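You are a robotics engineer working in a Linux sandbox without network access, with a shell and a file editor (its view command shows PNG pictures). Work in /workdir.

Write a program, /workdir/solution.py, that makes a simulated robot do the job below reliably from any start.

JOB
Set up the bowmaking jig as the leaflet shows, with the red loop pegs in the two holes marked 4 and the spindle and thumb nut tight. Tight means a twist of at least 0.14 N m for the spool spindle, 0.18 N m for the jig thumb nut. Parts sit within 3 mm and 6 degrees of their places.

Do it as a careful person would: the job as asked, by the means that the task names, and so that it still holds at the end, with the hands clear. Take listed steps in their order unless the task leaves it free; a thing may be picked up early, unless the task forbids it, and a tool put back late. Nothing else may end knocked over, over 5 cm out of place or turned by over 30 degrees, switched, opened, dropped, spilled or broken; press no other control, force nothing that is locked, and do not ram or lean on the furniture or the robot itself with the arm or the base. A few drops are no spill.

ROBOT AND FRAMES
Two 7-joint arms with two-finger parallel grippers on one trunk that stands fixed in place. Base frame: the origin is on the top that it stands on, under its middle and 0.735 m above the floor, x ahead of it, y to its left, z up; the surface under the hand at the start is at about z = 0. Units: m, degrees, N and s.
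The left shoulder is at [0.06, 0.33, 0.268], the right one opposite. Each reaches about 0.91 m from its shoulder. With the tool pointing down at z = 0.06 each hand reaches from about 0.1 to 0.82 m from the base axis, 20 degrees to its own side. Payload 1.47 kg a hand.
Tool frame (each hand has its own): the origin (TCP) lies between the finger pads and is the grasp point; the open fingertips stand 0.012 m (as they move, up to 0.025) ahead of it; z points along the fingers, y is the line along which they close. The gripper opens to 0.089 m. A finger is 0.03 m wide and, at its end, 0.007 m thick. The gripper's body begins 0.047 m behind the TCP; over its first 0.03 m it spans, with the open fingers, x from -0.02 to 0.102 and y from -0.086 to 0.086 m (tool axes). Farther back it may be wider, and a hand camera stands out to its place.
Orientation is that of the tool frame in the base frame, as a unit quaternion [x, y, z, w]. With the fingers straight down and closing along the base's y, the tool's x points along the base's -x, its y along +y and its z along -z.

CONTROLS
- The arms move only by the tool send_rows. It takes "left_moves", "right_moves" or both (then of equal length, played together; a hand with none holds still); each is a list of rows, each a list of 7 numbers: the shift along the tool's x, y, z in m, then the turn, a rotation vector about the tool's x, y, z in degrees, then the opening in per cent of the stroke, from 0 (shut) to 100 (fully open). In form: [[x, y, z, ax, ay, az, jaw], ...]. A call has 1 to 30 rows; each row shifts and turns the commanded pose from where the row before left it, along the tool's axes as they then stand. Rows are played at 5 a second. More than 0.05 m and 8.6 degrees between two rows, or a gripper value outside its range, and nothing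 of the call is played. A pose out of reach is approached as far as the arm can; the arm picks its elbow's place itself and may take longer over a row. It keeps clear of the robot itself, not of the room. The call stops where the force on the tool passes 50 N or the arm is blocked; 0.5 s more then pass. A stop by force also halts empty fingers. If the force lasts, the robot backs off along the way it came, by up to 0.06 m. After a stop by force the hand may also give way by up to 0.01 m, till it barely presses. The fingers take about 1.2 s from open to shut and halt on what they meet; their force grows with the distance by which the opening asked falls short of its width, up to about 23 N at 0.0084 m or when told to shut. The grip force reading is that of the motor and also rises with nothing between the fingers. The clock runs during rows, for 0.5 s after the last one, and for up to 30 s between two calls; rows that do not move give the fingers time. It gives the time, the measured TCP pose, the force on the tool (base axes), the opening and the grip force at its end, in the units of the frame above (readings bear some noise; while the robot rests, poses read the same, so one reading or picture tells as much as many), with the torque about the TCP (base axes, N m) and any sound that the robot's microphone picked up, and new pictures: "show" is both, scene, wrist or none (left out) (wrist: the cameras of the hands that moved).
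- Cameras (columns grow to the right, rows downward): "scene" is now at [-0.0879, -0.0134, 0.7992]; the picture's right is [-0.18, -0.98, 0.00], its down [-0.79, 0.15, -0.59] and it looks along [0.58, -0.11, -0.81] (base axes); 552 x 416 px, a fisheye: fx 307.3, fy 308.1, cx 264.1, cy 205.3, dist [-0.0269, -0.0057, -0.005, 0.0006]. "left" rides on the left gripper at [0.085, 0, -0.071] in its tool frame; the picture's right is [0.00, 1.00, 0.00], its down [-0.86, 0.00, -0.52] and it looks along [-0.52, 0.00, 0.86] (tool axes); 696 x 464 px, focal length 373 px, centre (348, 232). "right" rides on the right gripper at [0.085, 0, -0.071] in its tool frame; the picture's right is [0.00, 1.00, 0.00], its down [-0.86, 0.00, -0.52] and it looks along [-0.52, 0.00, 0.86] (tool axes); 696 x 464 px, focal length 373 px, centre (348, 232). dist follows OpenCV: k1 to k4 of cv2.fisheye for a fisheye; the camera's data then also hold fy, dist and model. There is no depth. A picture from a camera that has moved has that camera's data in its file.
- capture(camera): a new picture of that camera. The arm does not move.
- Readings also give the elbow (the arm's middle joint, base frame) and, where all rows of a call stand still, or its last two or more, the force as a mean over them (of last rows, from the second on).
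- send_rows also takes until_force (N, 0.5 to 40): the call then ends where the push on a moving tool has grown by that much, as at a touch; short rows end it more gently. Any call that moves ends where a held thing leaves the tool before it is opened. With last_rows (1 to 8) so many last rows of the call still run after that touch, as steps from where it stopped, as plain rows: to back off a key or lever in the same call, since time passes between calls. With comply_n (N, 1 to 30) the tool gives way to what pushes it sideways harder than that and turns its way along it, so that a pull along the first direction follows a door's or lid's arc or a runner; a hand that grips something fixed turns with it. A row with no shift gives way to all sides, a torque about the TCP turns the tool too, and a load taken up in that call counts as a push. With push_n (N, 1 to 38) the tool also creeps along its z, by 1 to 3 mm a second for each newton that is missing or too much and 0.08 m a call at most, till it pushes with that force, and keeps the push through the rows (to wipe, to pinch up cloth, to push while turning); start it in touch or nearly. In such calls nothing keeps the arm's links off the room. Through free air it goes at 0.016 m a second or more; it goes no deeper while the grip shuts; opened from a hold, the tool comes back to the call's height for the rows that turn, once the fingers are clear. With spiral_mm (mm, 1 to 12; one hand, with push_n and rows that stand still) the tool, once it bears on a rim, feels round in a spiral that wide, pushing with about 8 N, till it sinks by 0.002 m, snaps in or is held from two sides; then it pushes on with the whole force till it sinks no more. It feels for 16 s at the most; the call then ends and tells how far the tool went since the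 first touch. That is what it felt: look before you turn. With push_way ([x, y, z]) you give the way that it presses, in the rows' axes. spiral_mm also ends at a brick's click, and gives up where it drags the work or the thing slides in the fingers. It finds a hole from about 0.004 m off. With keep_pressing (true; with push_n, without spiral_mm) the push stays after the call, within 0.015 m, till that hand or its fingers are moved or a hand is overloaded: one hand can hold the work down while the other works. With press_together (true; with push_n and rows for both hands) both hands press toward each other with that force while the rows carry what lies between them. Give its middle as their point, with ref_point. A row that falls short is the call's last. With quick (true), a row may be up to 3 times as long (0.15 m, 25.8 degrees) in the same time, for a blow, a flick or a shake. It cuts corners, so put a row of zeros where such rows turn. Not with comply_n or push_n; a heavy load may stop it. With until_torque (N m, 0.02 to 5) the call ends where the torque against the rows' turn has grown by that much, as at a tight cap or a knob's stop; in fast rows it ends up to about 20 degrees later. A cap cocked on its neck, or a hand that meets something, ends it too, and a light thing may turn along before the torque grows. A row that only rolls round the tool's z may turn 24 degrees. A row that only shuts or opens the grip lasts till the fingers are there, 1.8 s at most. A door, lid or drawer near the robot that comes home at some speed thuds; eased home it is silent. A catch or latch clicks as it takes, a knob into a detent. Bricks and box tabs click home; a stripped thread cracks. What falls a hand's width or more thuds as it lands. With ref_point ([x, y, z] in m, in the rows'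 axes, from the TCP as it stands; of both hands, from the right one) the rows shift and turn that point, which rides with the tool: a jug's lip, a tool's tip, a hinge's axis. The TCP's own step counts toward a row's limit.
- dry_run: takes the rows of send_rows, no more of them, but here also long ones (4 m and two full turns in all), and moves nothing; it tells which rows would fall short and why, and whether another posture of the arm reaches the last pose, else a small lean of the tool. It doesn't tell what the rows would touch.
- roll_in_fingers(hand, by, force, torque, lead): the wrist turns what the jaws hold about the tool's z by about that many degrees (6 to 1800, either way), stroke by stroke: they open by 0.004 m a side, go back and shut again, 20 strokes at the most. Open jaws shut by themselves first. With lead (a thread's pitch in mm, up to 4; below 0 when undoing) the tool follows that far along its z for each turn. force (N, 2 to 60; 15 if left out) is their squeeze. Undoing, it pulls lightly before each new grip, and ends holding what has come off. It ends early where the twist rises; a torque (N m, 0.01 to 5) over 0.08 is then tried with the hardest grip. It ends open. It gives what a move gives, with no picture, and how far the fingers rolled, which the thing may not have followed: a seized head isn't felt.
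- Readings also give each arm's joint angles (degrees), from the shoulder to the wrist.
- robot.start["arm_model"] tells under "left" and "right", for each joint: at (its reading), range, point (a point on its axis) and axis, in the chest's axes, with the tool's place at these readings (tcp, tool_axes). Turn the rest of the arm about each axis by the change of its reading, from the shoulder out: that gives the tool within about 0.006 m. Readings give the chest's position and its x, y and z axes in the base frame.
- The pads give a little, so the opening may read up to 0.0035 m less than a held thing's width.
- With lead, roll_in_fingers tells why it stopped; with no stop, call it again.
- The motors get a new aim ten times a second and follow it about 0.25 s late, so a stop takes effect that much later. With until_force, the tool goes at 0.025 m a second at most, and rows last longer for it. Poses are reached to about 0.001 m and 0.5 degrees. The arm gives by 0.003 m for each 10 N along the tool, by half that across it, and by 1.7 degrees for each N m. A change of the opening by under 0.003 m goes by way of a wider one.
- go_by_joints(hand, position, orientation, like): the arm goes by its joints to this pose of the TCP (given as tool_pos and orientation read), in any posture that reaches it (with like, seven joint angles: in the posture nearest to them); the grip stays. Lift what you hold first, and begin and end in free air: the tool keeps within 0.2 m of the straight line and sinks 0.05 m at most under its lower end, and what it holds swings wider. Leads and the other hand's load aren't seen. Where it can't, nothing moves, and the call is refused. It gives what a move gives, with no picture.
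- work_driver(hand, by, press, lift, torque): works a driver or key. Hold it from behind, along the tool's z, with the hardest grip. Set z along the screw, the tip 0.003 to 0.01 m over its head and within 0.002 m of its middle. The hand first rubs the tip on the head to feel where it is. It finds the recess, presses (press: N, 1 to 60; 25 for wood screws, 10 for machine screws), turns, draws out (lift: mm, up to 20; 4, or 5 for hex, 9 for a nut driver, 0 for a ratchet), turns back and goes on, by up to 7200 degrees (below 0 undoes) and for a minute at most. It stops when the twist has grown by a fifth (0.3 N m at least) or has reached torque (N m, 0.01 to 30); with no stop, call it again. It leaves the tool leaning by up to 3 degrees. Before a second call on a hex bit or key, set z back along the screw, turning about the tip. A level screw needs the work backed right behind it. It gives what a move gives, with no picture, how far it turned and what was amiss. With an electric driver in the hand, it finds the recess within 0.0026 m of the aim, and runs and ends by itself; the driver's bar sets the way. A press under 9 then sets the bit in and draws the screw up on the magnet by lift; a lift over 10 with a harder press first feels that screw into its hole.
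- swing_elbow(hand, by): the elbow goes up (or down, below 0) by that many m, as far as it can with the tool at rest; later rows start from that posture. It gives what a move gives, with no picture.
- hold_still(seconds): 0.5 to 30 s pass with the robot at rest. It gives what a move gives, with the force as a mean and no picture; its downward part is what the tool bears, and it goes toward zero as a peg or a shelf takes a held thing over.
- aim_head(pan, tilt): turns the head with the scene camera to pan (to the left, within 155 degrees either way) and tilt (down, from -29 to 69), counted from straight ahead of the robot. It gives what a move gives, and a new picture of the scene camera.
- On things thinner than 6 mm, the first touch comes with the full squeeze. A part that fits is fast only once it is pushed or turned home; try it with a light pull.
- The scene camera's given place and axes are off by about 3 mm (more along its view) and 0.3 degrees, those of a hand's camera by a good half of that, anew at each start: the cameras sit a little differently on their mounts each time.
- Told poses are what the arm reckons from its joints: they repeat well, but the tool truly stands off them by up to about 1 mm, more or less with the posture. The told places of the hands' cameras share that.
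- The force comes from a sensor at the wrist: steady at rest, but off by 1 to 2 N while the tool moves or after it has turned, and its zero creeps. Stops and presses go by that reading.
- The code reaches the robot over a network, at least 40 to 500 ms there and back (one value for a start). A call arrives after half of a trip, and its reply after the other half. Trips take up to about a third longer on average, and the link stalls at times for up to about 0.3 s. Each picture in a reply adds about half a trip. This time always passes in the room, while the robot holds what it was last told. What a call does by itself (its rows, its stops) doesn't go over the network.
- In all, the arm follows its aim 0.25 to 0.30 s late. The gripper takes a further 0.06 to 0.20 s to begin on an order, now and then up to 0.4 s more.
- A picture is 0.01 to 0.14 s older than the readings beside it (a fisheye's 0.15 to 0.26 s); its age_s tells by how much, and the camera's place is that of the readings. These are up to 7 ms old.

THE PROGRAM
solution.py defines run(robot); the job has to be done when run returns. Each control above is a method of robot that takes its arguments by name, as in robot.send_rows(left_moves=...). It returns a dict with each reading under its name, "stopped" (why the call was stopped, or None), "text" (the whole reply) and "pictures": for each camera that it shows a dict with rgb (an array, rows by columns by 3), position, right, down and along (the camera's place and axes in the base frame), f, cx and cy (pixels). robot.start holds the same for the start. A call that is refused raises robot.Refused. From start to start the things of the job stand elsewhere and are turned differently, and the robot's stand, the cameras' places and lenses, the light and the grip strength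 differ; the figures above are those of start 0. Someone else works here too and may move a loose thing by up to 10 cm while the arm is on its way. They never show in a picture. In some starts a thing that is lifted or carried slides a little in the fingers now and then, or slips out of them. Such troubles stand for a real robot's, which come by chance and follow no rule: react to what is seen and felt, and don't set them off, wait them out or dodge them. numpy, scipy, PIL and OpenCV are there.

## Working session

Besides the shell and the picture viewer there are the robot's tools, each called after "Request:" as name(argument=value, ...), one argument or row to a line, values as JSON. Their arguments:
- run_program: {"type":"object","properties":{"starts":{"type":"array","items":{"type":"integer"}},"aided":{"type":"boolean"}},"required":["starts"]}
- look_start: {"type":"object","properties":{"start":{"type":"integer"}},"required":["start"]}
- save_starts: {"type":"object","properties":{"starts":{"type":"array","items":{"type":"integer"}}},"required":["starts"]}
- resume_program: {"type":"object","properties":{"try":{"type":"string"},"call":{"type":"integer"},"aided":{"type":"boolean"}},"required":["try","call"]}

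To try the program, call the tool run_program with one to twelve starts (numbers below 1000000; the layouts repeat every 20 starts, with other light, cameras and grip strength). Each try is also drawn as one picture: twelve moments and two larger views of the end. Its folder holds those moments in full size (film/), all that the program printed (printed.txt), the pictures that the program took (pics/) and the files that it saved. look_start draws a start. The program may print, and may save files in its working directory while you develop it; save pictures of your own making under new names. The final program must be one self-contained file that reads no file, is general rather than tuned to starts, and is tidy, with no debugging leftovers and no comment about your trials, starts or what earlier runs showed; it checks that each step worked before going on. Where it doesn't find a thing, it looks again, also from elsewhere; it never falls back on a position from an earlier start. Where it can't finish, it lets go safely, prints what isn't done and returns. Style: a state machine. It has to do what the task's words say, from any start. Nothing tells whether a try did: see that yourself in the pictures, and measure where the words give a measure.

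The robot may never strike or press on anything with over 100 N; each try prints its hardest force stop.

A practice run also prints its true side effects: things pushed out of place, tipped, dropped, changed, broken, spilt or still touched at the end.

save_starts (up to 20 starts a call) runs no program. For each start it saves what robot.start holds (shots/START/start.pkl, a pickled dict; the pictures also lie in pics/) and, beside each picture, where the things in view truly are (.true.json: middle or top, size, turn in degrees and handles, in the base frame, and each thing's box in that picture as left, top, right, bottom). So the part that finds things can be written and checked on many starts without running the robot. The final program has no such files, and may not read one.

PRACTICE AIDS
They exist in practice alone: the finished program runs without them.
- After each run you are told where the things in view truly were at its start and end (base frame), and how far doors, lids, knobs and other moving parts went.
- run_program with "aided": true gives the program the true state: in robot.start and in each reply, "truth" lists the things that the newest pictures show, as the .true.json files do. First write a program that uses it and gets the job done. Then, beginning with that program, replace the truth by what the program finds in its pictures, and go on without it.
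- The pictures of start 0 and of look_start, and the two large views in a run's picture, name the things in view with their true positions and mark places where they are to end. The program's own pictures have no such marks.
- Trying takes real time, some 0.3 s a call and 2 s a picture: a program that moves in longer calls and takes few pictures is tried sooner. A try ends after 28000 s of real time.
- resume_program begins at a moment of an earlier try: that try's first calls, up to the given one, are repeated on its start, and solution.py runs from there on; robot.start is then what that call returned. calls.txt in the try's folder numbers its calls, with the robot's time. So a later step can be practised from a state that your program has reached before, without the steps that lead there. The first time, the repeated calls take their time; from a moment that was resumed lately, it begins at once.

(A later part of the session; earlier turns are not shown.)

View /tmp/m.png

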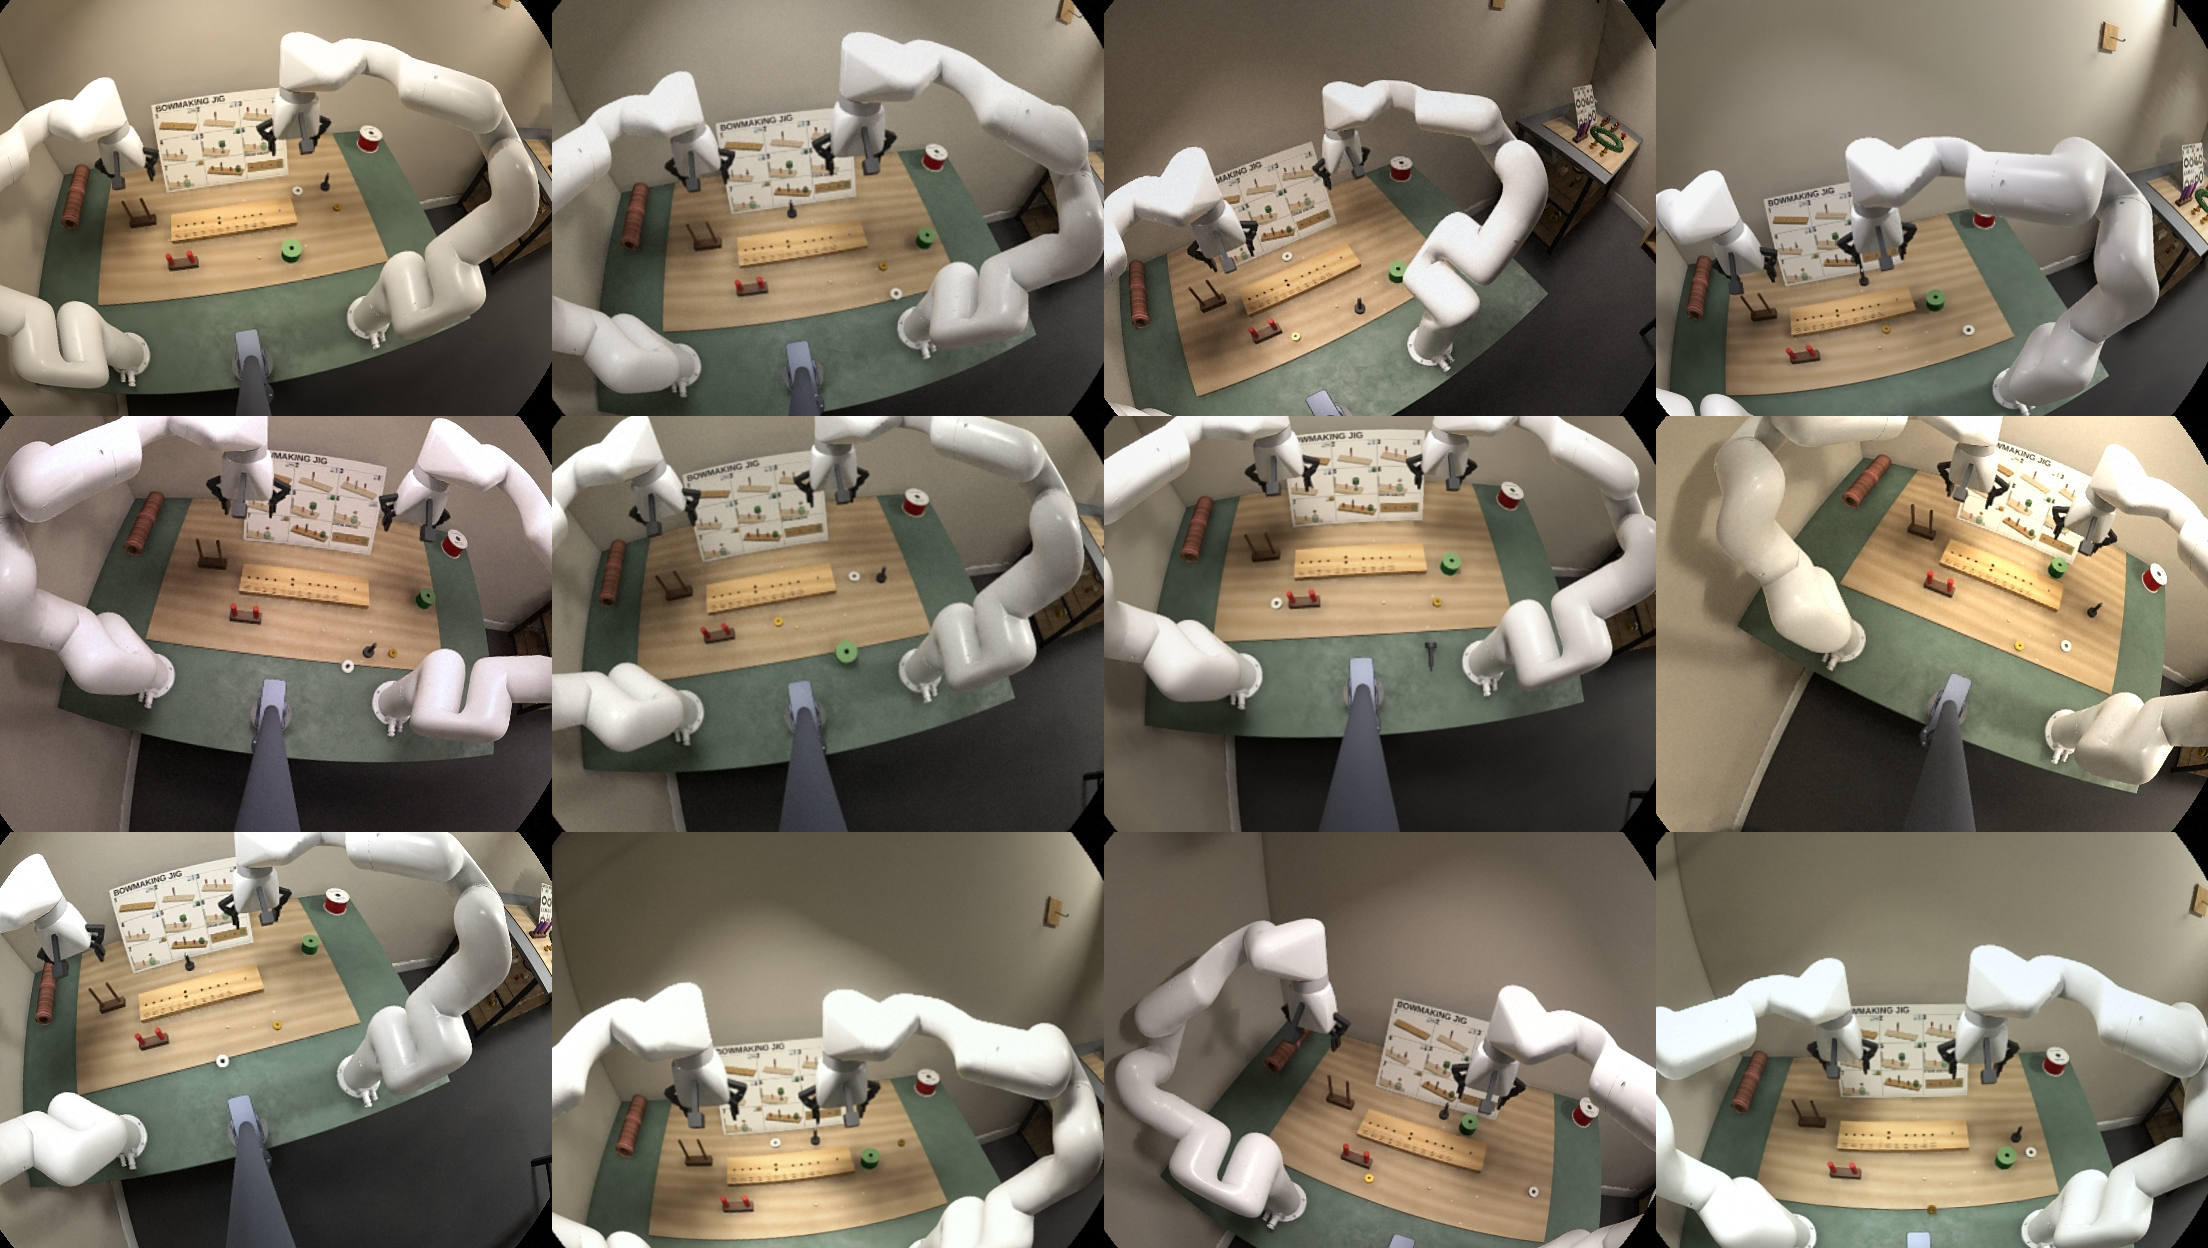

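View /tmp/m2.png

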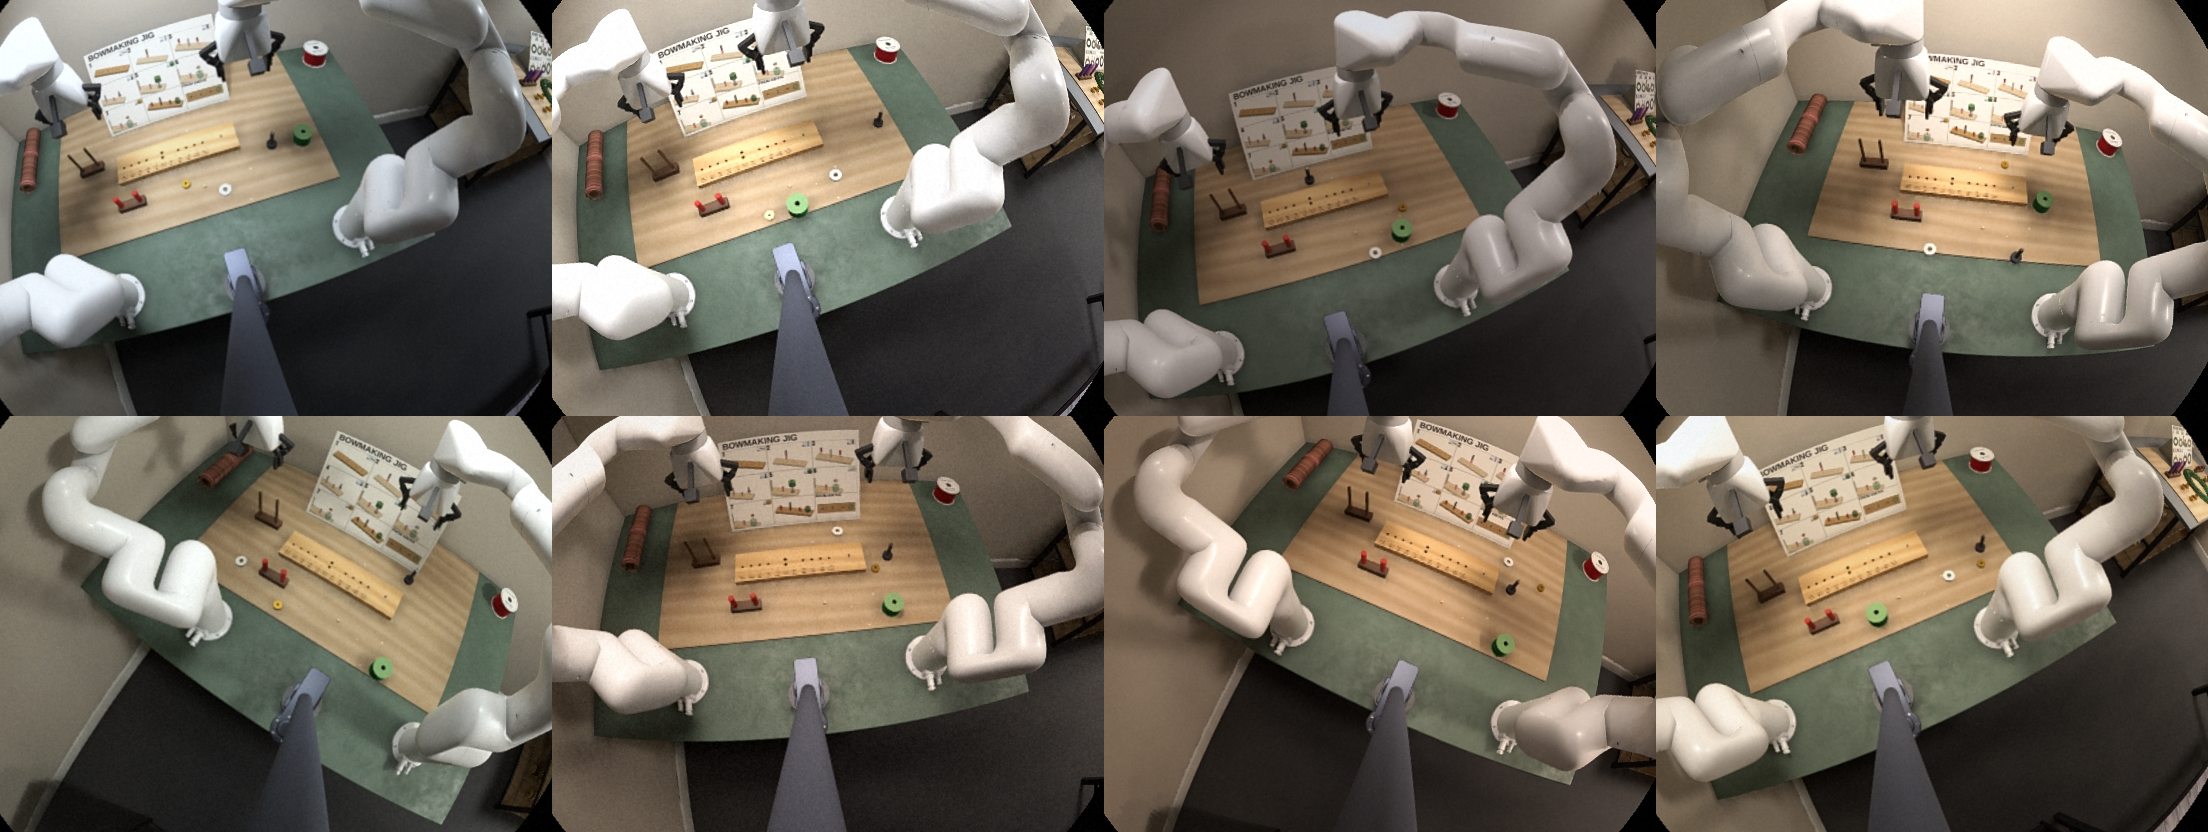

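```bash
cd /workdir; cat > /tmp/a.py <<'E'
import json,pickle
for s in range(20):
    d=json.load(open(f'shots/{s}/pics/000_scene.true.json'))
    T={t['name']:t for t in d['things']}
    st=pickle.load(open(f'shots/{s}/start.pkl','rb'))
    print(s,'jig',T['bowmaking jig']['centre'],T['bowmaking jig']['yaw'], 'L',st['left_tool_pos'],'R',st['right_tool_pos'], st['head pan, tilt'], st['left_joint angles'],st['right_joint angles'])
    print('    ',' | '.join(f"{n.split()[-1]} {T[n]['centre']} {T[n]['tilt']}" for n in ['wide ribbon spool','tension washer','spool spindle','jig thumb nut'] if n in T), [t['name'] for t in d['things'] if t['name'] not in ('tall dowel','loop peg','wide ribbon spool','tension washer','spool spindle','jig thumb nut','bowmaking jig','leaflet','jig project board')])
E
python3 /tmp/a.py
```

```text
0 jig [0.43, -0.01, 0.027] -90.0 L [0.4499, 0.2264, 0.2555] R [0.4278, -0.1758, 0.3021] [-10.5, 53.8] [79.6, -26.8, -55.8, 125.8, -23.2, 71.5, -145.5] [82.1, -25.8, -49.0, 120.1, -19.6, 78.3, -139.8]
     spool [0.293, -0.16, 0.03] 0 | washer [0.514, -0.234, 0.014] 0 | spindle [0.516, -0.331, 0.047] 0 | nut [0.426, -0.345, 0.015] 0 []
1 jig [0.38, -0.06, 0.027] -90.0 L [0.4351, 0.1572, 0.2884] R [0.3501, -0.1755, 0.3582] [-10.8, 51.6] [39.7, -13.0, -13.6, 120.2, -3.1, 72.6, -152.5] [62.7, -32.5, -24.6, 122.0, -12.9, 88.1, -138.0]
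     spool [0.32, -0.438, 0.03] 0 | washer [0.173, -0.292, 0.014] 0 | spindle [0.504, -0.048, 0.047] 0 | nut [0.265, -0.281, 0.015] 0 []
2 jig [0.43, -0.11, 0.027] -90.0 L [0.3904, 0.0336, 0.2823] R [0.5198, -0.3253, 0.2647] [-30.6, 44.2] [31.3, -6.8, 10.0, 115.3, 1.2, 71.3, -139.1] [-83.9, 38.5, 103.5, 111.9, -37.8, 80.9, -149.9]
     spool [0.299, -0.38, 0.03] 0 | washer [0.539, -0.109, 0.014] 0 | spindle [0.258, -0.223, 0.047] 0 | nut [0.266, -0.023, 0.015] 0 []
3 jig [0.431, 0.04, 0.027] -90.0 L [0.3977, 0.2374, 0.2951] R [0.3849, -0.0702, 0.2985] [-17.1, 39.2] [80.9, -43.4, -47.8, 128.2, -30.8, 84.9, -134.9] [41.1, -12.3, -2.3, 118.4, -0.3, 73.8, -140.9]
     spool [0.399, -0.216, 0.03] 0 | washer [0.278, -0.277, 0.014] 0 | spindle [0.544, -0.021, 0.047] 0 | nut [0.352, -0.051, 0.015] 0 []
4 jig [0.38, -0.06, 0.027] -90.0 L [0.3798, 0.0971, 0.3181] R [0.385, -0.2563, 0.3215] [7.2, 65.3] [37.8, -16.3, -1.5, 118.9, -0.4, 77.4, -143.5] [73.3, -43.2, -41.9, 126.6, -27.2, 88.5, -139.1]
     spool [0.39, -0.449, 0.03] 0 | washer [0.153, -0.192, 0.011] 24 | spindle [0.198, -0.25, 0.047] 0 | nut [0.202, -0.325, 0.015] 0 []
5 jig [0.381, 0.04, 0.027] -90.0 L [0.4067, 0.2208, 0.3319] R [0.4385, -0.1469, 0.2917] [-11.2, 64.8] [36.8, -23.4, -15.5, 121.8, -6.2, 80.9, -156.5] [83.4, -18.8, -50.3, 118.0, -14.9, 74.8, -141.5]
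     spool [0.148, -0.134, 0.027] 14 | washer [0.381, -0.217, 0.014] 0 | spindle [0.361, -0.298, 0.047] 0 | nut [0.274, 0.028, 0.015] 0 []
6 jig [0.38, -0.01, 0.027] -90.0 L [0.437, 0.1522, 0.2897] R [0.4496, -0.2087, 0.268] [-3.6, 68.8] [40.0, -12.4, -13.4, 119.6, -2.9, 72.4, -152.3] [95.7, -37.1, -62.8, 122.1, -33.2, 79.1, -134.5]
     spool [0.355, -0.275, 0.03] 0 | washer [0.265, 0.232, 0.014] 0 | spindle [0.088, -0.182, 0.011] 101 | nut [0.241, -0.219, 0.015] 0 []
7 jig [0.43, -0.01, 0.027] -90.0 L [0.4416, 0.1384, 0.2708] R [0.441, -0.1405, 0.2627] [24.1, 66.8] [40.2, -9.8, -12.6, 120.1, -2.3, 69.5, -151.5] [64.8, -12.0, -35.5, 121.5, -7.4, 68.4, -147.3]
     spool [0.534, -0.169, 0.03] 0 | washer [0.294, -0.256, 0.014] 0 | spindle [0.44, -0.321, 0.047] 0 | nut [0.237, -0.12, 0.015] 0 []
8 jig [0.431, 0.04, 0.027] -90.0 L [0.3801, 0.2645, 0.3441] R [0.4395, -0.1451, 0.2666] [-15.7, 65.5] [33.5, -31.0, -16.2, 125.2, -8.2, 84.8, -159.7] [83.4, -17.6, -51.5, 121.3, -14.6, 70.5, -141.8]
     spool [0.515, -0.345, 0.03] 0 | washer [0.204, 0.018, 0.011] 25 | spindle [0.55, 0.054, 0.047] 0 | nut [0.265, -0.155, 0.015] 0 []
9 jig [0.43, -0.01, 0.027] -90.0 L [0.3664, 0.1387, 0.3638] R [0.3688, -0.1319, 0.3246] [-8.7, 34.1] [61.0, -24.5, -22.2, 116.4, -9.1, 86.6, -138.9] [62.2, -24.2, -23.8, 122.4, -9.7, 80.1, -138.0]
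     spool [0.418, -0.256, 0.03] 0 | washer [0.538, 0.026, 0.014] 0 | spindle [0.53, -0.104, 0.047] 0 | nut [0.465, -0.381, 0.015] 0 []
10 jig [0.381, 0.04, 0.027] -90.0 L [0.3611, 0.3356, 0.3462] R [0.3871, -0.0603, 0.2812] [22.4, 41.1] [77.3, -60.5, -41.8, 124.8, -36.9, 104.7, -137.1] [35.8, -10.4, 3.5, 119.3, 0.7, 71.2, -141.0]
     spool [0.481, -0.081, 0.03] 0 | washer [0.314, -0.333, 0.014] 0 | spindle [0.504, 0.003, 0.047] 0 | nut [0.219, 0.145, 0.015] 0 []
11 jig [0.381, 0.04, 0.027] -90.0 L [0.4317, 0.1669, 0.2744] R [0.3684, -0.1328, 0.3239] [-1.4, 41.4] [39.3, -14.3, -14.1, 123.7, -3.7, 70.1, -153.3] [62.2, -24.5, -23.9, 122.7, -9.8, 80.0, -138.0]
     spool [0.289, -0.251, 0.03] 0 | washer [0.306, -0.338, 0.014] 0 | spindle [0.363, -0.302, 0.047] 0 | nut [0.156, -0.036, 0.013] 42 []
12 jig [0.431, 0.09, 0.027] -90.0 L [0.388, 0.2527, 0.3319] R [0.37, -0.1262, 0.3404] [-18.0, 67.9] [34.7, -29.1, -16.4, 125.9, -7.9, 82.3, -158.6] [60.9, -22.8, -22.1, 119.0, -8.4, 82.3, -138.5]
     spool [0.364, -0.288, 0.03] 0 | washer [0.269, -0.023, 0.014] 0 | spindle [0.37, -0.193, 0.047] 0 | nut [0.322, 0.08, 0.015] 0 []
13 jig [0.38, -0.01, 0.027] -90.0 L [0.4287, 0.1744, 0.2823] R [0.3717, -0.1227, 0.3496] [-20.0, 68.8] [39.2, -15.6, -14.5, 123.5, -4.1, 71.6, -153.6] [60.3, -21.9, -21.4, 117.0, -7.8, 83.6, -138.7]
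     spool [0.179, -0.07, 0.03] 0 | washer [0.236, -0.2, 0.014] 0 | spindle [0.361, -0.394, 0.047] 0 | nut [0.185, 0.008, 0.015] 0 []
14 jig [0.43, -0.06, 0.027] -90.0 L [0.4117, 0.2114, 0.2935] R [0.4301, -0.1715, 0.2931] [-18.5, 57.4] [37.9, -21.9, -16.3, 126.8, -6.3, 74.4, -155.6] [82.4, -24.9, -49.6, 120.9, -19.2, 76.5, -139.9]
     spool [0.255, -0.241, 0.03] 0 | washer [0.222, -0.152, 0.014] 0 | spindle [0.523, -0.035, 0.047] 0 | nut [0.334, -0.277, 0.015] 0 []
15 jig [0.43, -0.06, 0.027] -90.0 L [0.3781, 0.1016, 0.3547] R [0.4181, -0.1987, 0.2604] [7.2, 60.2] [49.2, -17.0, -11.3, 113.2, -3.3, 83.6, -141.2] [80.2, -30.8, -50.3, 128.8, -24.3, 73.5, -138.2]
     spool [0.397, -0.303, 0.03] 0 | washer [0.217, 0.023, 0.014] 0 | spindle [0.217, -0.216, 0.047] 0 | nut [0.533, -0.188, 0.015] 0 []
16 jig [0.381, 0.09, 0.027] -90.0 L [0.3817, 0.3733, 0.3181] R [0.499, -0.0238, 0.2747] [33.9, 68.8] [65.5, -54.3, -45.8, 127.2, -35.8, 95.6, -149.5] [13.9, 12.4, 23.6, 95.1, -5.0, 73.8, -141.5]
     spool [0.185, -0.136, 0.03] 0 | washer [0.255, 0.361, 0.014] 0 | spindle [0.499, -0.102, 0.047] 0 | nut [0.193, 0.193, 0.015] 0 []
17 jig [0.38, -0.01, 0.027] -90.0 L [0.4237, 0.186, 0.3097] R [0.4025, -0.2284, 0.3325] [-6.2, 68.8] [39.0, -17.8, -15.0, 120.9, -4.6, 76.3, -154.2] [76.9, -36.8, -43.7, 121.5, -24.4, 87.2, -139.2]
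     spool [0.215, -0.254, 0.03] 0 | washer [0.493, -0.139, 0.014] 0 | spindle [0.386, -0.279, 0.047] 0 | nut [0.344, -0.232, 0.015] 0 []
18 jig [0.431, 0.04, 0.027] -90.0 L [0.4086, 0.2176, 0.3094] R [0.3837, -0.0784, 0.3126] [25.2, 68.8] [83.0, -38.5, -48.3, 123.8, -27.9, 84.5, -135.5] [42.7, -13.5, -4.3, 117.1, -1.0, 76.3, -141.2]
     spool [0.245, -0.224, 0.03] 0 | washer [0.534, -0.177, 0.014] 0 | spindle [0.436, -0.207, 0.047] 0 | nut [0.498, -0.309, 0.015] 0 []
19 jig [0.38, -0.06, 0.027] -90.0 L [0.3737, 0.1197, 0.3609] R [0.4021, -0.2291, 0.3227] [-24.5, 68.8] [60.6, -21.0, -21.4, 114.4, -7.4, 85.2, -138.6] [76.8, -37.3, -44.1, 123.2, -25.1, 85.9, -138.9]
     spool [0.217, -0.046, 0.03] 0 | washer [0.252, -0.278, 0.014] 0 | spindle [0.302, -0.412, 0.047] 0 | nut [0.25, -0.385, 0.015] 0 []
```

Request:
look_start(
  start=6,
)

```text
time: 0.0
left_tool_pos: [0.437, 0.1522, 0.2897]
left_orientation: [0.0, 1.0, -0.002, 0.001]
left_wrist_force: [0.0, 0.0, 0.0]
left_torque: [0.0, 0.0, 0.0]
left_gripper_width: 0.0887
left_grip_force: 0.0
left_joint angles: [40.0, -12.4, -13.4, 119.6, -2.9, 72.4, -152.3]
left_elbow: [0.0579, 0.3478, 0.565]
right_tool_pos: [0.4496, -0.2087, 0.268]
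right_orientation: [0.0, 1.0, -0.001, 0.0]
right_wrist_force: [0.0, 0.0, 0.0]
right_torque: [0.0, 0.0, 0.0]
right_gripper_width: 0.0887
right_grip_force: 0.1
right_joint angles: [95.7, -37.1, -62.8, 122.1, -33.2, 79.1, -134.5]
right_elbow: [0.122, -0.482, 0.516]
chest position: [-0.0, 0.0002, 0.2681]
chest axes: [[1.0, -0.0002, 0.0], [0.0002, 1.0, 0.0], [0.0, 0.0, 1.0]]
head pan, tilt: [-3.6, 68.8]
pictures: runs/002_start6/pics/000_scene.png, runs/002_start6/pics/000_right.png, runs/002_start6/pics/000_left.png
```

View /workdir/runs/002_start6/pics/000_scene.png

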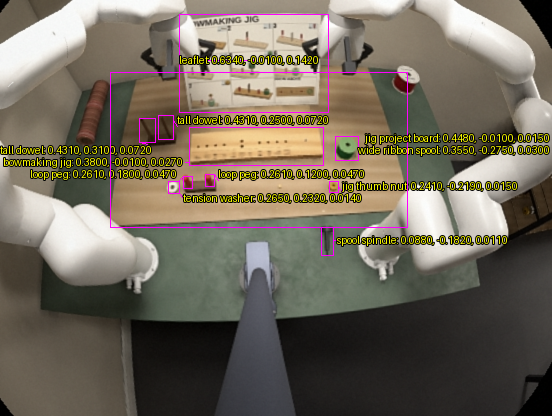

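```bash
mkdir -p /workdir/dev; cd /workdir; cat > dev/base.py <<'E'
import numpy as np, cv2, pickle
from scipy.spatial.transform import Rotation as Rot
DOWN=np.diag([-1.,1,-1])
def rz(a): return Rot.from_euler('z',a,degrees=True).as_matrix()
def ry(a): return Rot.from_euler('y',a,degrees=True).as_matrix()
def rx(a): return Rot.from_euler('x',a,degrees=True).as_matrix()
class Bot:
    def __init__(s,robot):
        s.r=robot; s.last=robot.start; s.jaw={h:robot.start[h+'_gripper_width']/0.089*100 for h in('left','right')}; s.n=0
        for h in s.jaw: s.jaw[h]=min(100,s.jaw[h])
    def pose(s,h):
        return np.array(s.last[h+'_tool_pos'],float),Rot.from_quat(s.last[h+'_orientation']).as_matrix()
    def rows(s,h,p,R,jaw=None,step=0.045,astep=8.0,n=None,frm=None):
        p0,R0=frm or s.pose(h)
        p=np.array(p,float)
        if R is None: R=R0
        rv=Rot.from_matrix(R0.T@R).as_rotvec()
        n=n or max(1,int(np.ceil(max(np.linalg.norm(p-p0)/step,np.degrees(np.linalg.norm(rv))/astep))))
        jaw=s.jaw[h] if jaw is None else jaw
        out=[];Rc=R0
        for i in range(n):
            out.append([*(Rc.T@(p-p0)/n),*np.degrees(rv/n),jaw]); Rc=Rc@Rot.from_rotvec(rv/n).as_matrix()
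        return [[float(v) for v in r] for r in out]
    def send(s,h,rows,**k):
        for i in range(0,len(rows),30):
            s.last=s.r.send_rows(**{h+'_moves':rows[i:i+30]},**k)
            if s.last['stopped']: break
        s.jaw[h]=rows[-1][6]
        return s.last
    def move(s,h,p,R=None,jaw=None,step=0.045,astep=8.,n=None,**k):
        r=s.send(h,s.rows(h,p,R,jaw,step,astep,n),**k)
        q,Q=s.pose(h)
        print('move',h,np.round(p,4),'err',np.round((q-p)*1000,1),'ang',None if R is None else round(np.degrees(Rot.from_matrix(Q.T@R).magnitude()),2),'F',r[h+'_wrist_force'],'T',r[h+'_torque'],'w',r[h+'_gripper_width'],'stop',r['stopped'],'t',r['time'],r[h+'_joint angles'])
        return r
    def grip(s,h,jaw,**k):
        r=s.send(h,[[0,0,0,0,0,0,jaw]],**k); print('grip',h,jaw,r[h+'_gripper_width'],r[h+'_grip_force'],r[h+'_wrist_force'],r['time']); return r
    def snap(s,cam,name):
        r=s.r.capture(camera=cam); p=r['pictures'][cam]
        pickle.dump(dict(p,truth=r.get('truth'),tool=s.pose(cam) if cam!='scene' else None),open(name+'.pkl','wb'))
        cv2.imwrite(name+'.png',p['rgb'][...,::-1]); return p
    def camat(s,h,target,dist,R):
        along=R@np.array([-.518,0,.855]); return np.array(target)-along*dist-R@np.array([.085,0,-.071])
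E
cat > dev/e1.py <<'E'
def run(robot):
    b=Bot(robot)
    print(robot.start.get('truth'))
    b.move('left',[0.3,0.35,0.3],DOWN)
    R=ry(-23)@DOWN
    k=0
    c=np.array([0.684,-0.01,0.142]); up=np.array([.59,0,.81])
    for v in (0.10,0.0,-0.09):
        for u in (0.13,0,-0.13):
            t=c+up*v+np.array([0,u,0])
            b.move('right',b.camat('right',t+up*0.015,0.165,R),R)
            b.snap('right',f'leaf{k}');k+=1
    b.move('right',b.camat('right',c+up*0.03,0.33,R),R)
    r=b.snap('right','leafall')
    print(b.last['text'])
E
cat dev/base.py dev/e1.py > solution.py
```

```text
(no output)
```

Request:
run_program(
  starts=[0],
  aided=true,
)

```text
start 0: the program ran to its end; ended at 24 s after 21 calls; force stops 0; side effects: none; picture: runs/003_start0/film.png
truly, at the start (base frame, m): tall dowel middle [0.481, 0.31, 0.072], turned -90.0 degrees; tall dowel middle [0.481, 0.25, 0.072], turned -90.0 degrees; loop peg middle [0.311, 0.18, 0.047], turned -90.0 degrees; loop peg middle [0.311, 0.12, 0.047], turned -90.0 degrees; wide ribbon spool middle [0.293, -0.16, 0.03], turned -1.0 degrees; tension washer middle [0.514, -0.234, 0.014], turned -163.0 degrees; spool spindle middle [0.516, -0.331, 0.047], turned 6.0 degrees; jig thumb nut middle [0.426, -0.345, 0.015], turned 78.0 degrees; bowmaking jig middle [0.43, -0.01, 0.027], turned -90.0 degrees; jig project board middle [0.498, -0.01, 0.015], turned -90.0 degrees; leaflet middle [0.684, -0.01, 0.142], turned -90.0 degrees
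truly, at the end (base frame, m): tall dowel middle [0.481, 0.31, 0.072], turned -90.0 degrees; tall dowel middle [0.481, 0.25, 0.072], turned -90.0 degrees; loop peg middle [0.311, 0.18, 0.047], turned -90.0 degrees; loop peg middle [0.311, 0.12, 0.047], turned -90.0 degrees; wide ribbon spool middle [0.293, -0.16, 0.03], turned -1.0 degrees; tension washer middle [0.514, -0.234, 0.014], turned -163.0 degrees; spool spindle middle [0.516, -0.331, 0.047], turned 6.0 degrees; jig thumb nut middle [0.426, -0.345, 0.015], turned 78.0 degrees; leaflet middle [0.684, -0.01, 0.142], turned -90.0 degrees; bowmaking jig middle [0.43, -0.01, 0.027], turned -90.0 degrees; jig project board middle [0.498, -0.01, 0.015], turned -90.0 degrees
0.0889 stop None t 4.3 [44.0, 61.7, -42.0, 19.9, 27.3, 85.8, -150.3]
move right [ 0.724  -0.01    0.2995] err [ 0.2  0.2 -0.3] ang 0.26 F [-0.3, 0.5, 0.4] T [-0.05, -0.01, -0.03] w 0.0889 stop None t 5.8 [50.0, 47.2, -43.4, 53.5, 23.5, 66.6, -162.3]
move right [ 0.724  -0.14    0.2995] err [-0.1  1.4 -0.4] ang 0.37 F [-0.1, 0.0, 0.0] T [-0.01, 0.0, 0.0] w 0.0889 stop None t 8.1 [50.9, 33.8, -46.9, 77.2, 22.1, 56.2, -174.2]
move right [0.665  0.12   0.2185] err [-0.8 -2.4  1.4] ang 0.18 F [-0.1, 0.1, -0.1] T [-0.02, -0.02, -0.01] w 0.0889 stop None t 11.2 [61.2, 54.6, -43.3, 54.1, 22.6, 61.6, -149.2]
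move right [ 0.665  -0.01    0.2185] err [-0.3  1.9 -0.7] ang 0.31 F [0.0, -0.1, 0.1] T [0.0, 0.01, 0.0] w 0.0889 stop None t 13.6 [66.2, 37.9, -47.3, 85.9, 21.4, 47.1, -161.3]
move right [ 0.665  -0.14    0.2185] err [-0.  -1.9 -0.1] ang 0.34 F [-0.3, 0.3, -0.6] T [-0.05, -0.07, -0.02] w 0.0889 stop None t 15.9 [58.5, 23.6, -44.5, 103.8, 14.4, 37.3, -170.2]
move right [0.6119 0.12   0.1456] err [ 1.7 -0.8  1.1] ang 0.12 F [0.1, -0.4, 0.3] T [0.04, 0.0, 0.01] w 0.0889 stop None t 18.2 [69.3, 47.5, -38.5, 78.1, 15.8, 45.0, -144.2]
move right [ 0.6119 -0.01    0.1456] err [-1.2  2.  -1.2] ang 0.19 F [0.0, 0.3, 0.2] T [-0.05, 0.01, -0.03] w 0.0889 stop None t 20.5 [70.0, 32.5, -41.8, 104.5, 14.6, 31.7, -154.6]
move right [ 0.6119 -0.14    0.1456] err [ 0.3 -0.4 -0.2] ang 0.12 F [-0.4, 0.0, -0.2] T [0.0, -0.06, 0.0] w 0.0889 stop None t 22.1 [59.6, 19.8, -40.2, 120.3, 9.5, 23.2, -164.5]
move right [ 0.5401 -0.01    0.3271] err [0.3 1.1 0.2] ang 0.24 F [-0.1, 0.4, -0.1] T [-0.04, 0.0, -0.01] w 0.0889 stop None t 24.2 [77.9, 6.5, -41.5, 101.5, -11.7, 55.6, -137.6]
time: 24.2
left_tool_pos: [0.3, 0.3502, 0.3002]
left_orientation: [0.001, 1.0, 0.0, 0.0]
left_wrist_force: [0.0, -0.2, 0.2]
left_torque: [0.03, 0.0, 0.0]
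left_gripper_width: 0.0889
left_grip_force: 0.1
left_joint angles: [54.4, -64.2, -33.4, 141.1, -30.0, 97.5, -146.1]
left_elbow: [-0.059, 0.5461, 0.435]
right_tool_pos: [0.5404, -0.0089, 0.3273]
right_orientation: [0.0, 0.98, -0.002, 0.2]
right_wrist_force: [-0.1, 0.4, -0.1]
right_torque: [-0.04, 0.0, -0.01]
right_gripper_width: 0.0889
right_grip_force: 0.1
right_joint angles: [77.9, 6.5, -41.5, 101.5, -11.7, 55.6, -137.6]
right_elbow: [0.109, -0.267, 0.5549]
right joints allow a turn about the tool's z of: [350.0, -30.0]
chest position: [-0.0003, -0.0001, 0.2678]
chest axes: [[1.0, 0.0, 0.0], [0.0, 1.0, 0.0], [0.0, 0.0, 1.0]]
head pan, tilt: [-10.5, 53.8]
```

```bash
cd /workdir/runs/003_start0; ls . pics film; cat calls.txt | head; python3 - <<'E'
from PIL import Image
W=Image.new('RGB',(696*3,464*3))
for i in range(9):
    W.paste(Image.open(f'leaf{i}.png').rotate(180),(696*(i%3),464*(i//3)))
W.save('/tmp/m.png')
Image.open('leafall.png').rotate(180).resize((1392,928),Image.LANCZOS).save('/tmp/m2.png')
E
```

```text
.:
calls.txt
film
film.png
leaf0.pkl
leaf0.png
leaf1.pkl
leaf1.png
leaf2.pkl
leaf2.png
leaf3.pkl
leaf3.png
leaf4.pkl
leaf4.png
leaf5.pkl
leaf5.png
leaf6.pkl
leaf6.png
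leaf7.pkl
leaf7.png
leaf8.pkl
leaf8.png
leafall.pkl
leafall.png
pics
printed.txt
solution.py

film:
00_0s.png
01_0s.png
02_6s.png
03_6s.png
04_11s.png
05_11s.png
06_18s.png
07_18s.png
08_24s.png
09_24s.png
10_24s.png
11_24s.png

pics:
000_left.json
000_left.png
000_right.json
000_right.png
000_scene.json
000_scene.png
003_right.json
003_right.png
006_right.json
006_right.png
008_right.json
008_right.png
011_right.json
011_right.png
013_right.json
013_right.png
015_right.json
015_right.png
018_right.json
018_right.png
020_right.json
020_right.png
022_right.json
022_right.png
025_right.json
025_right.png
1 1.7 s send_rows
2 4.3 s send_rows
3 4.4 s capture
4 5.8 s send_rows
5 6.0 s capture
6 8.1 s send_rows
7 8.2 s capture
8 11.2 s send_rows
9 11.3 s capture
10 13.6 s send_rows
```

View /tmp/m.png

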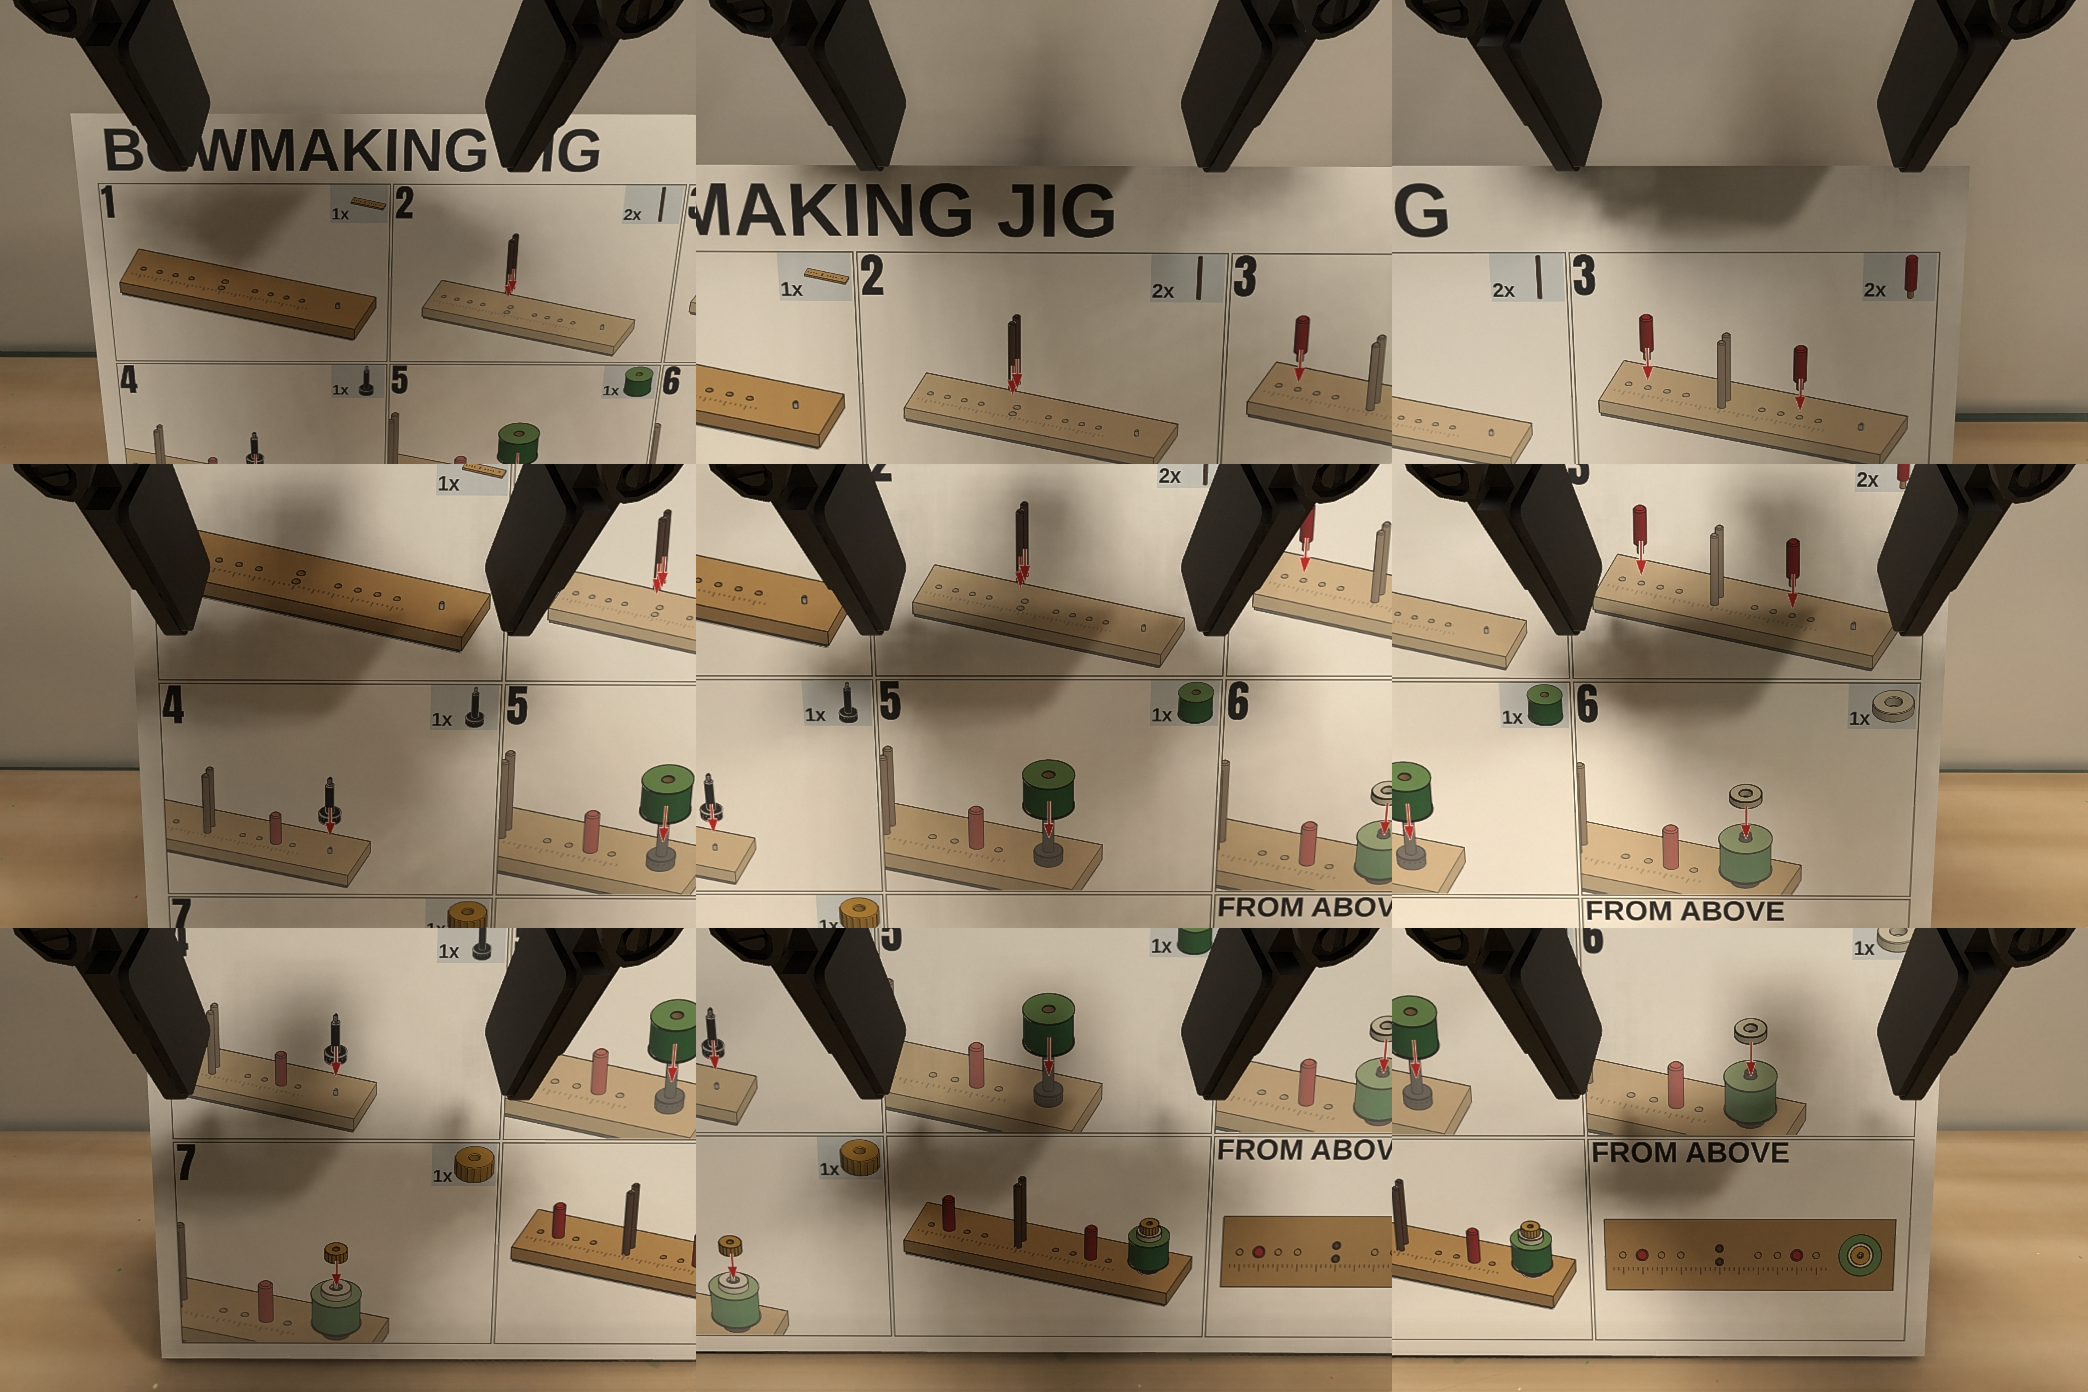

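View /tmp/m2.png

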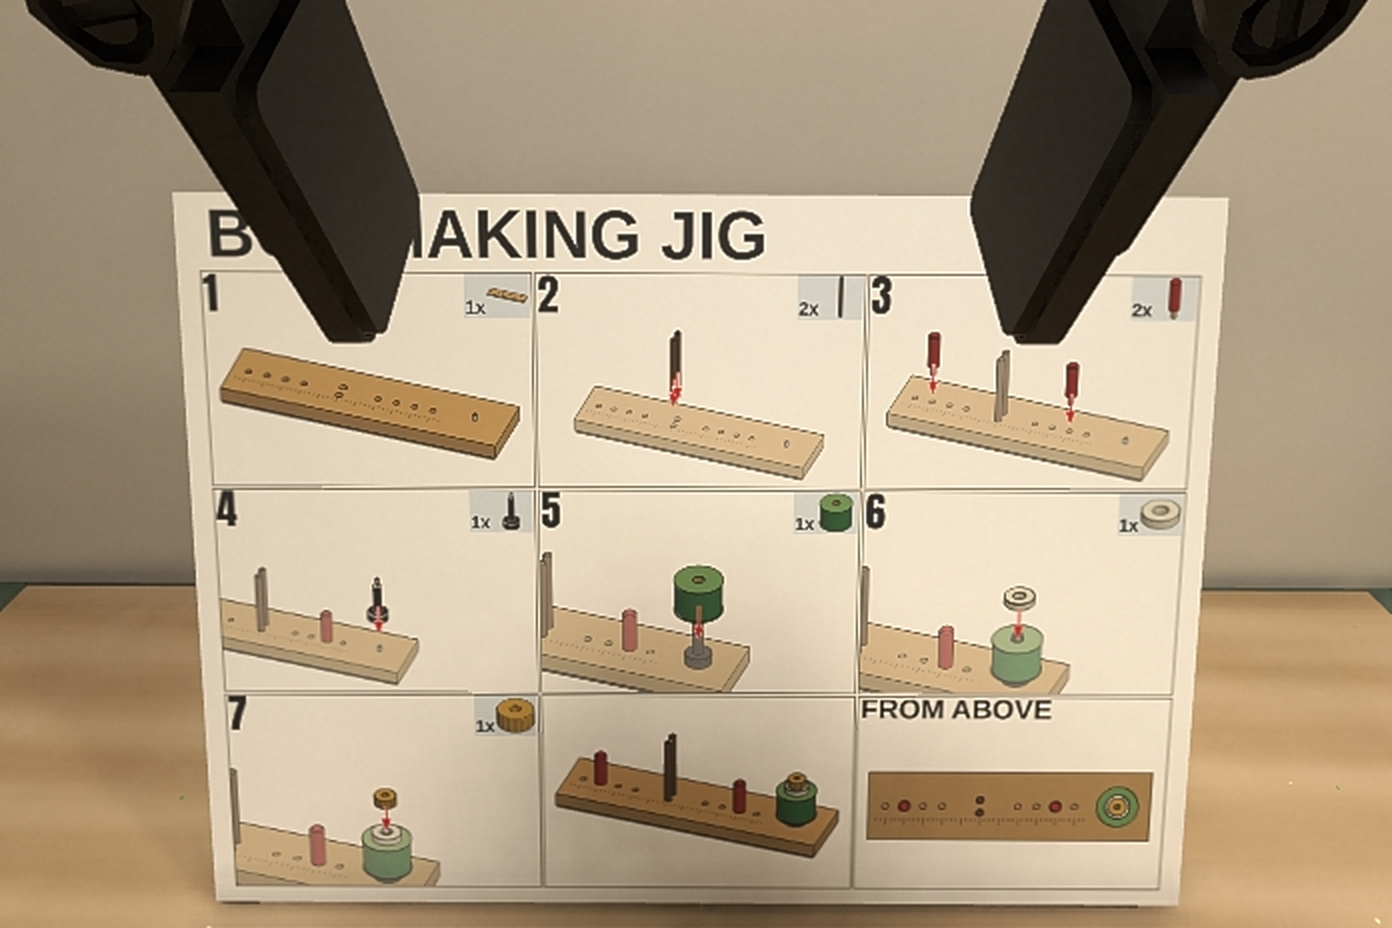

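```bash
cd /workdir; cat > dev/e2.py <<'E'
def run(robot):
    b=Bot(robot)
    b.move('left',[0.3,0.35,0.3],DOWN)
    Rv=ry(31)@DOWN
    h='right'
    for k,y in enumerate((0.06,-0.03,-0.13)):
        b.move(h,b.camat(h,[0.45,y,0.035],0.17,Rv),Rv); b.snap(h,f'jig{k}')
    for k,y in enumerate((0.03,-0.16)):
        b.move(h,[0.47,y,0.075],DOWN); b.snap(h,f'jigb{k}')
    b.move(h,[0.47,-0.2,0.2],DOWN)
    for n,t in dict(washer=[0.514,-0.234,0.014],spindle=[0.516,-0.331,0.047],nut=[0.426,-0.345,0.015],spool=[0.293,-0.16,0.03]).items():
        t=np.array(t)
        b.move(h,t+[0,0,0.15],DOWN)
        b.move(h,t+[0.0,0,0.055 if n=='spindle' else 0.035],DOWN); b.snap(h,n+'0')
        R=ry(-35)@DOWN
        b.move(h,t+[0,0,0.15],DOWN)
        if n in('spindle','spool','nut'):
            b.move(h,b.camat(h,t+[0,0,0.02],0.17,R)+[0,0,0.1],R)
            b.move(h,b.camat(h,t+[0,0,0.02],0.17,R)+[0,0,0.01],R); b.snap(h,n+'1')
            b.move(h,b.camat(h,t+[0,0,0.02],0.17,R)+[0,0,0.1],R)
    b.move(h,[0.35,-0.3,0.3],DOWN)
    h='left'
    for n,t in dict(dowel=[0.481,0.28,0.072],peg=[0.311,0.15,0.047]).items():
        t=np.array(t)
        b.move(h,t+[0,0,0.2],DOWN)
        b.move(h,t+[0.0,0,0.095 if n=='dowel' else 0.06],DOWN); b.snap(h,n+'0')
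        R=ry(-30)@DOWN
        b.move(h,b.camat(h,t+[0,0,0.03],0.22,R)+[0,0,0.05],R)
        b.move(h,b.camat(h,t+[0,0,0.03],0.22,R),R); b.snap(h,n+'1')
        b.move(h,b.camat(h,t+[0,0,0.03],0.22,R)+[0,0,0.1],R)
E
cat dev/base.py dev/e2.py > solution.py
```

```text
(no output)
```

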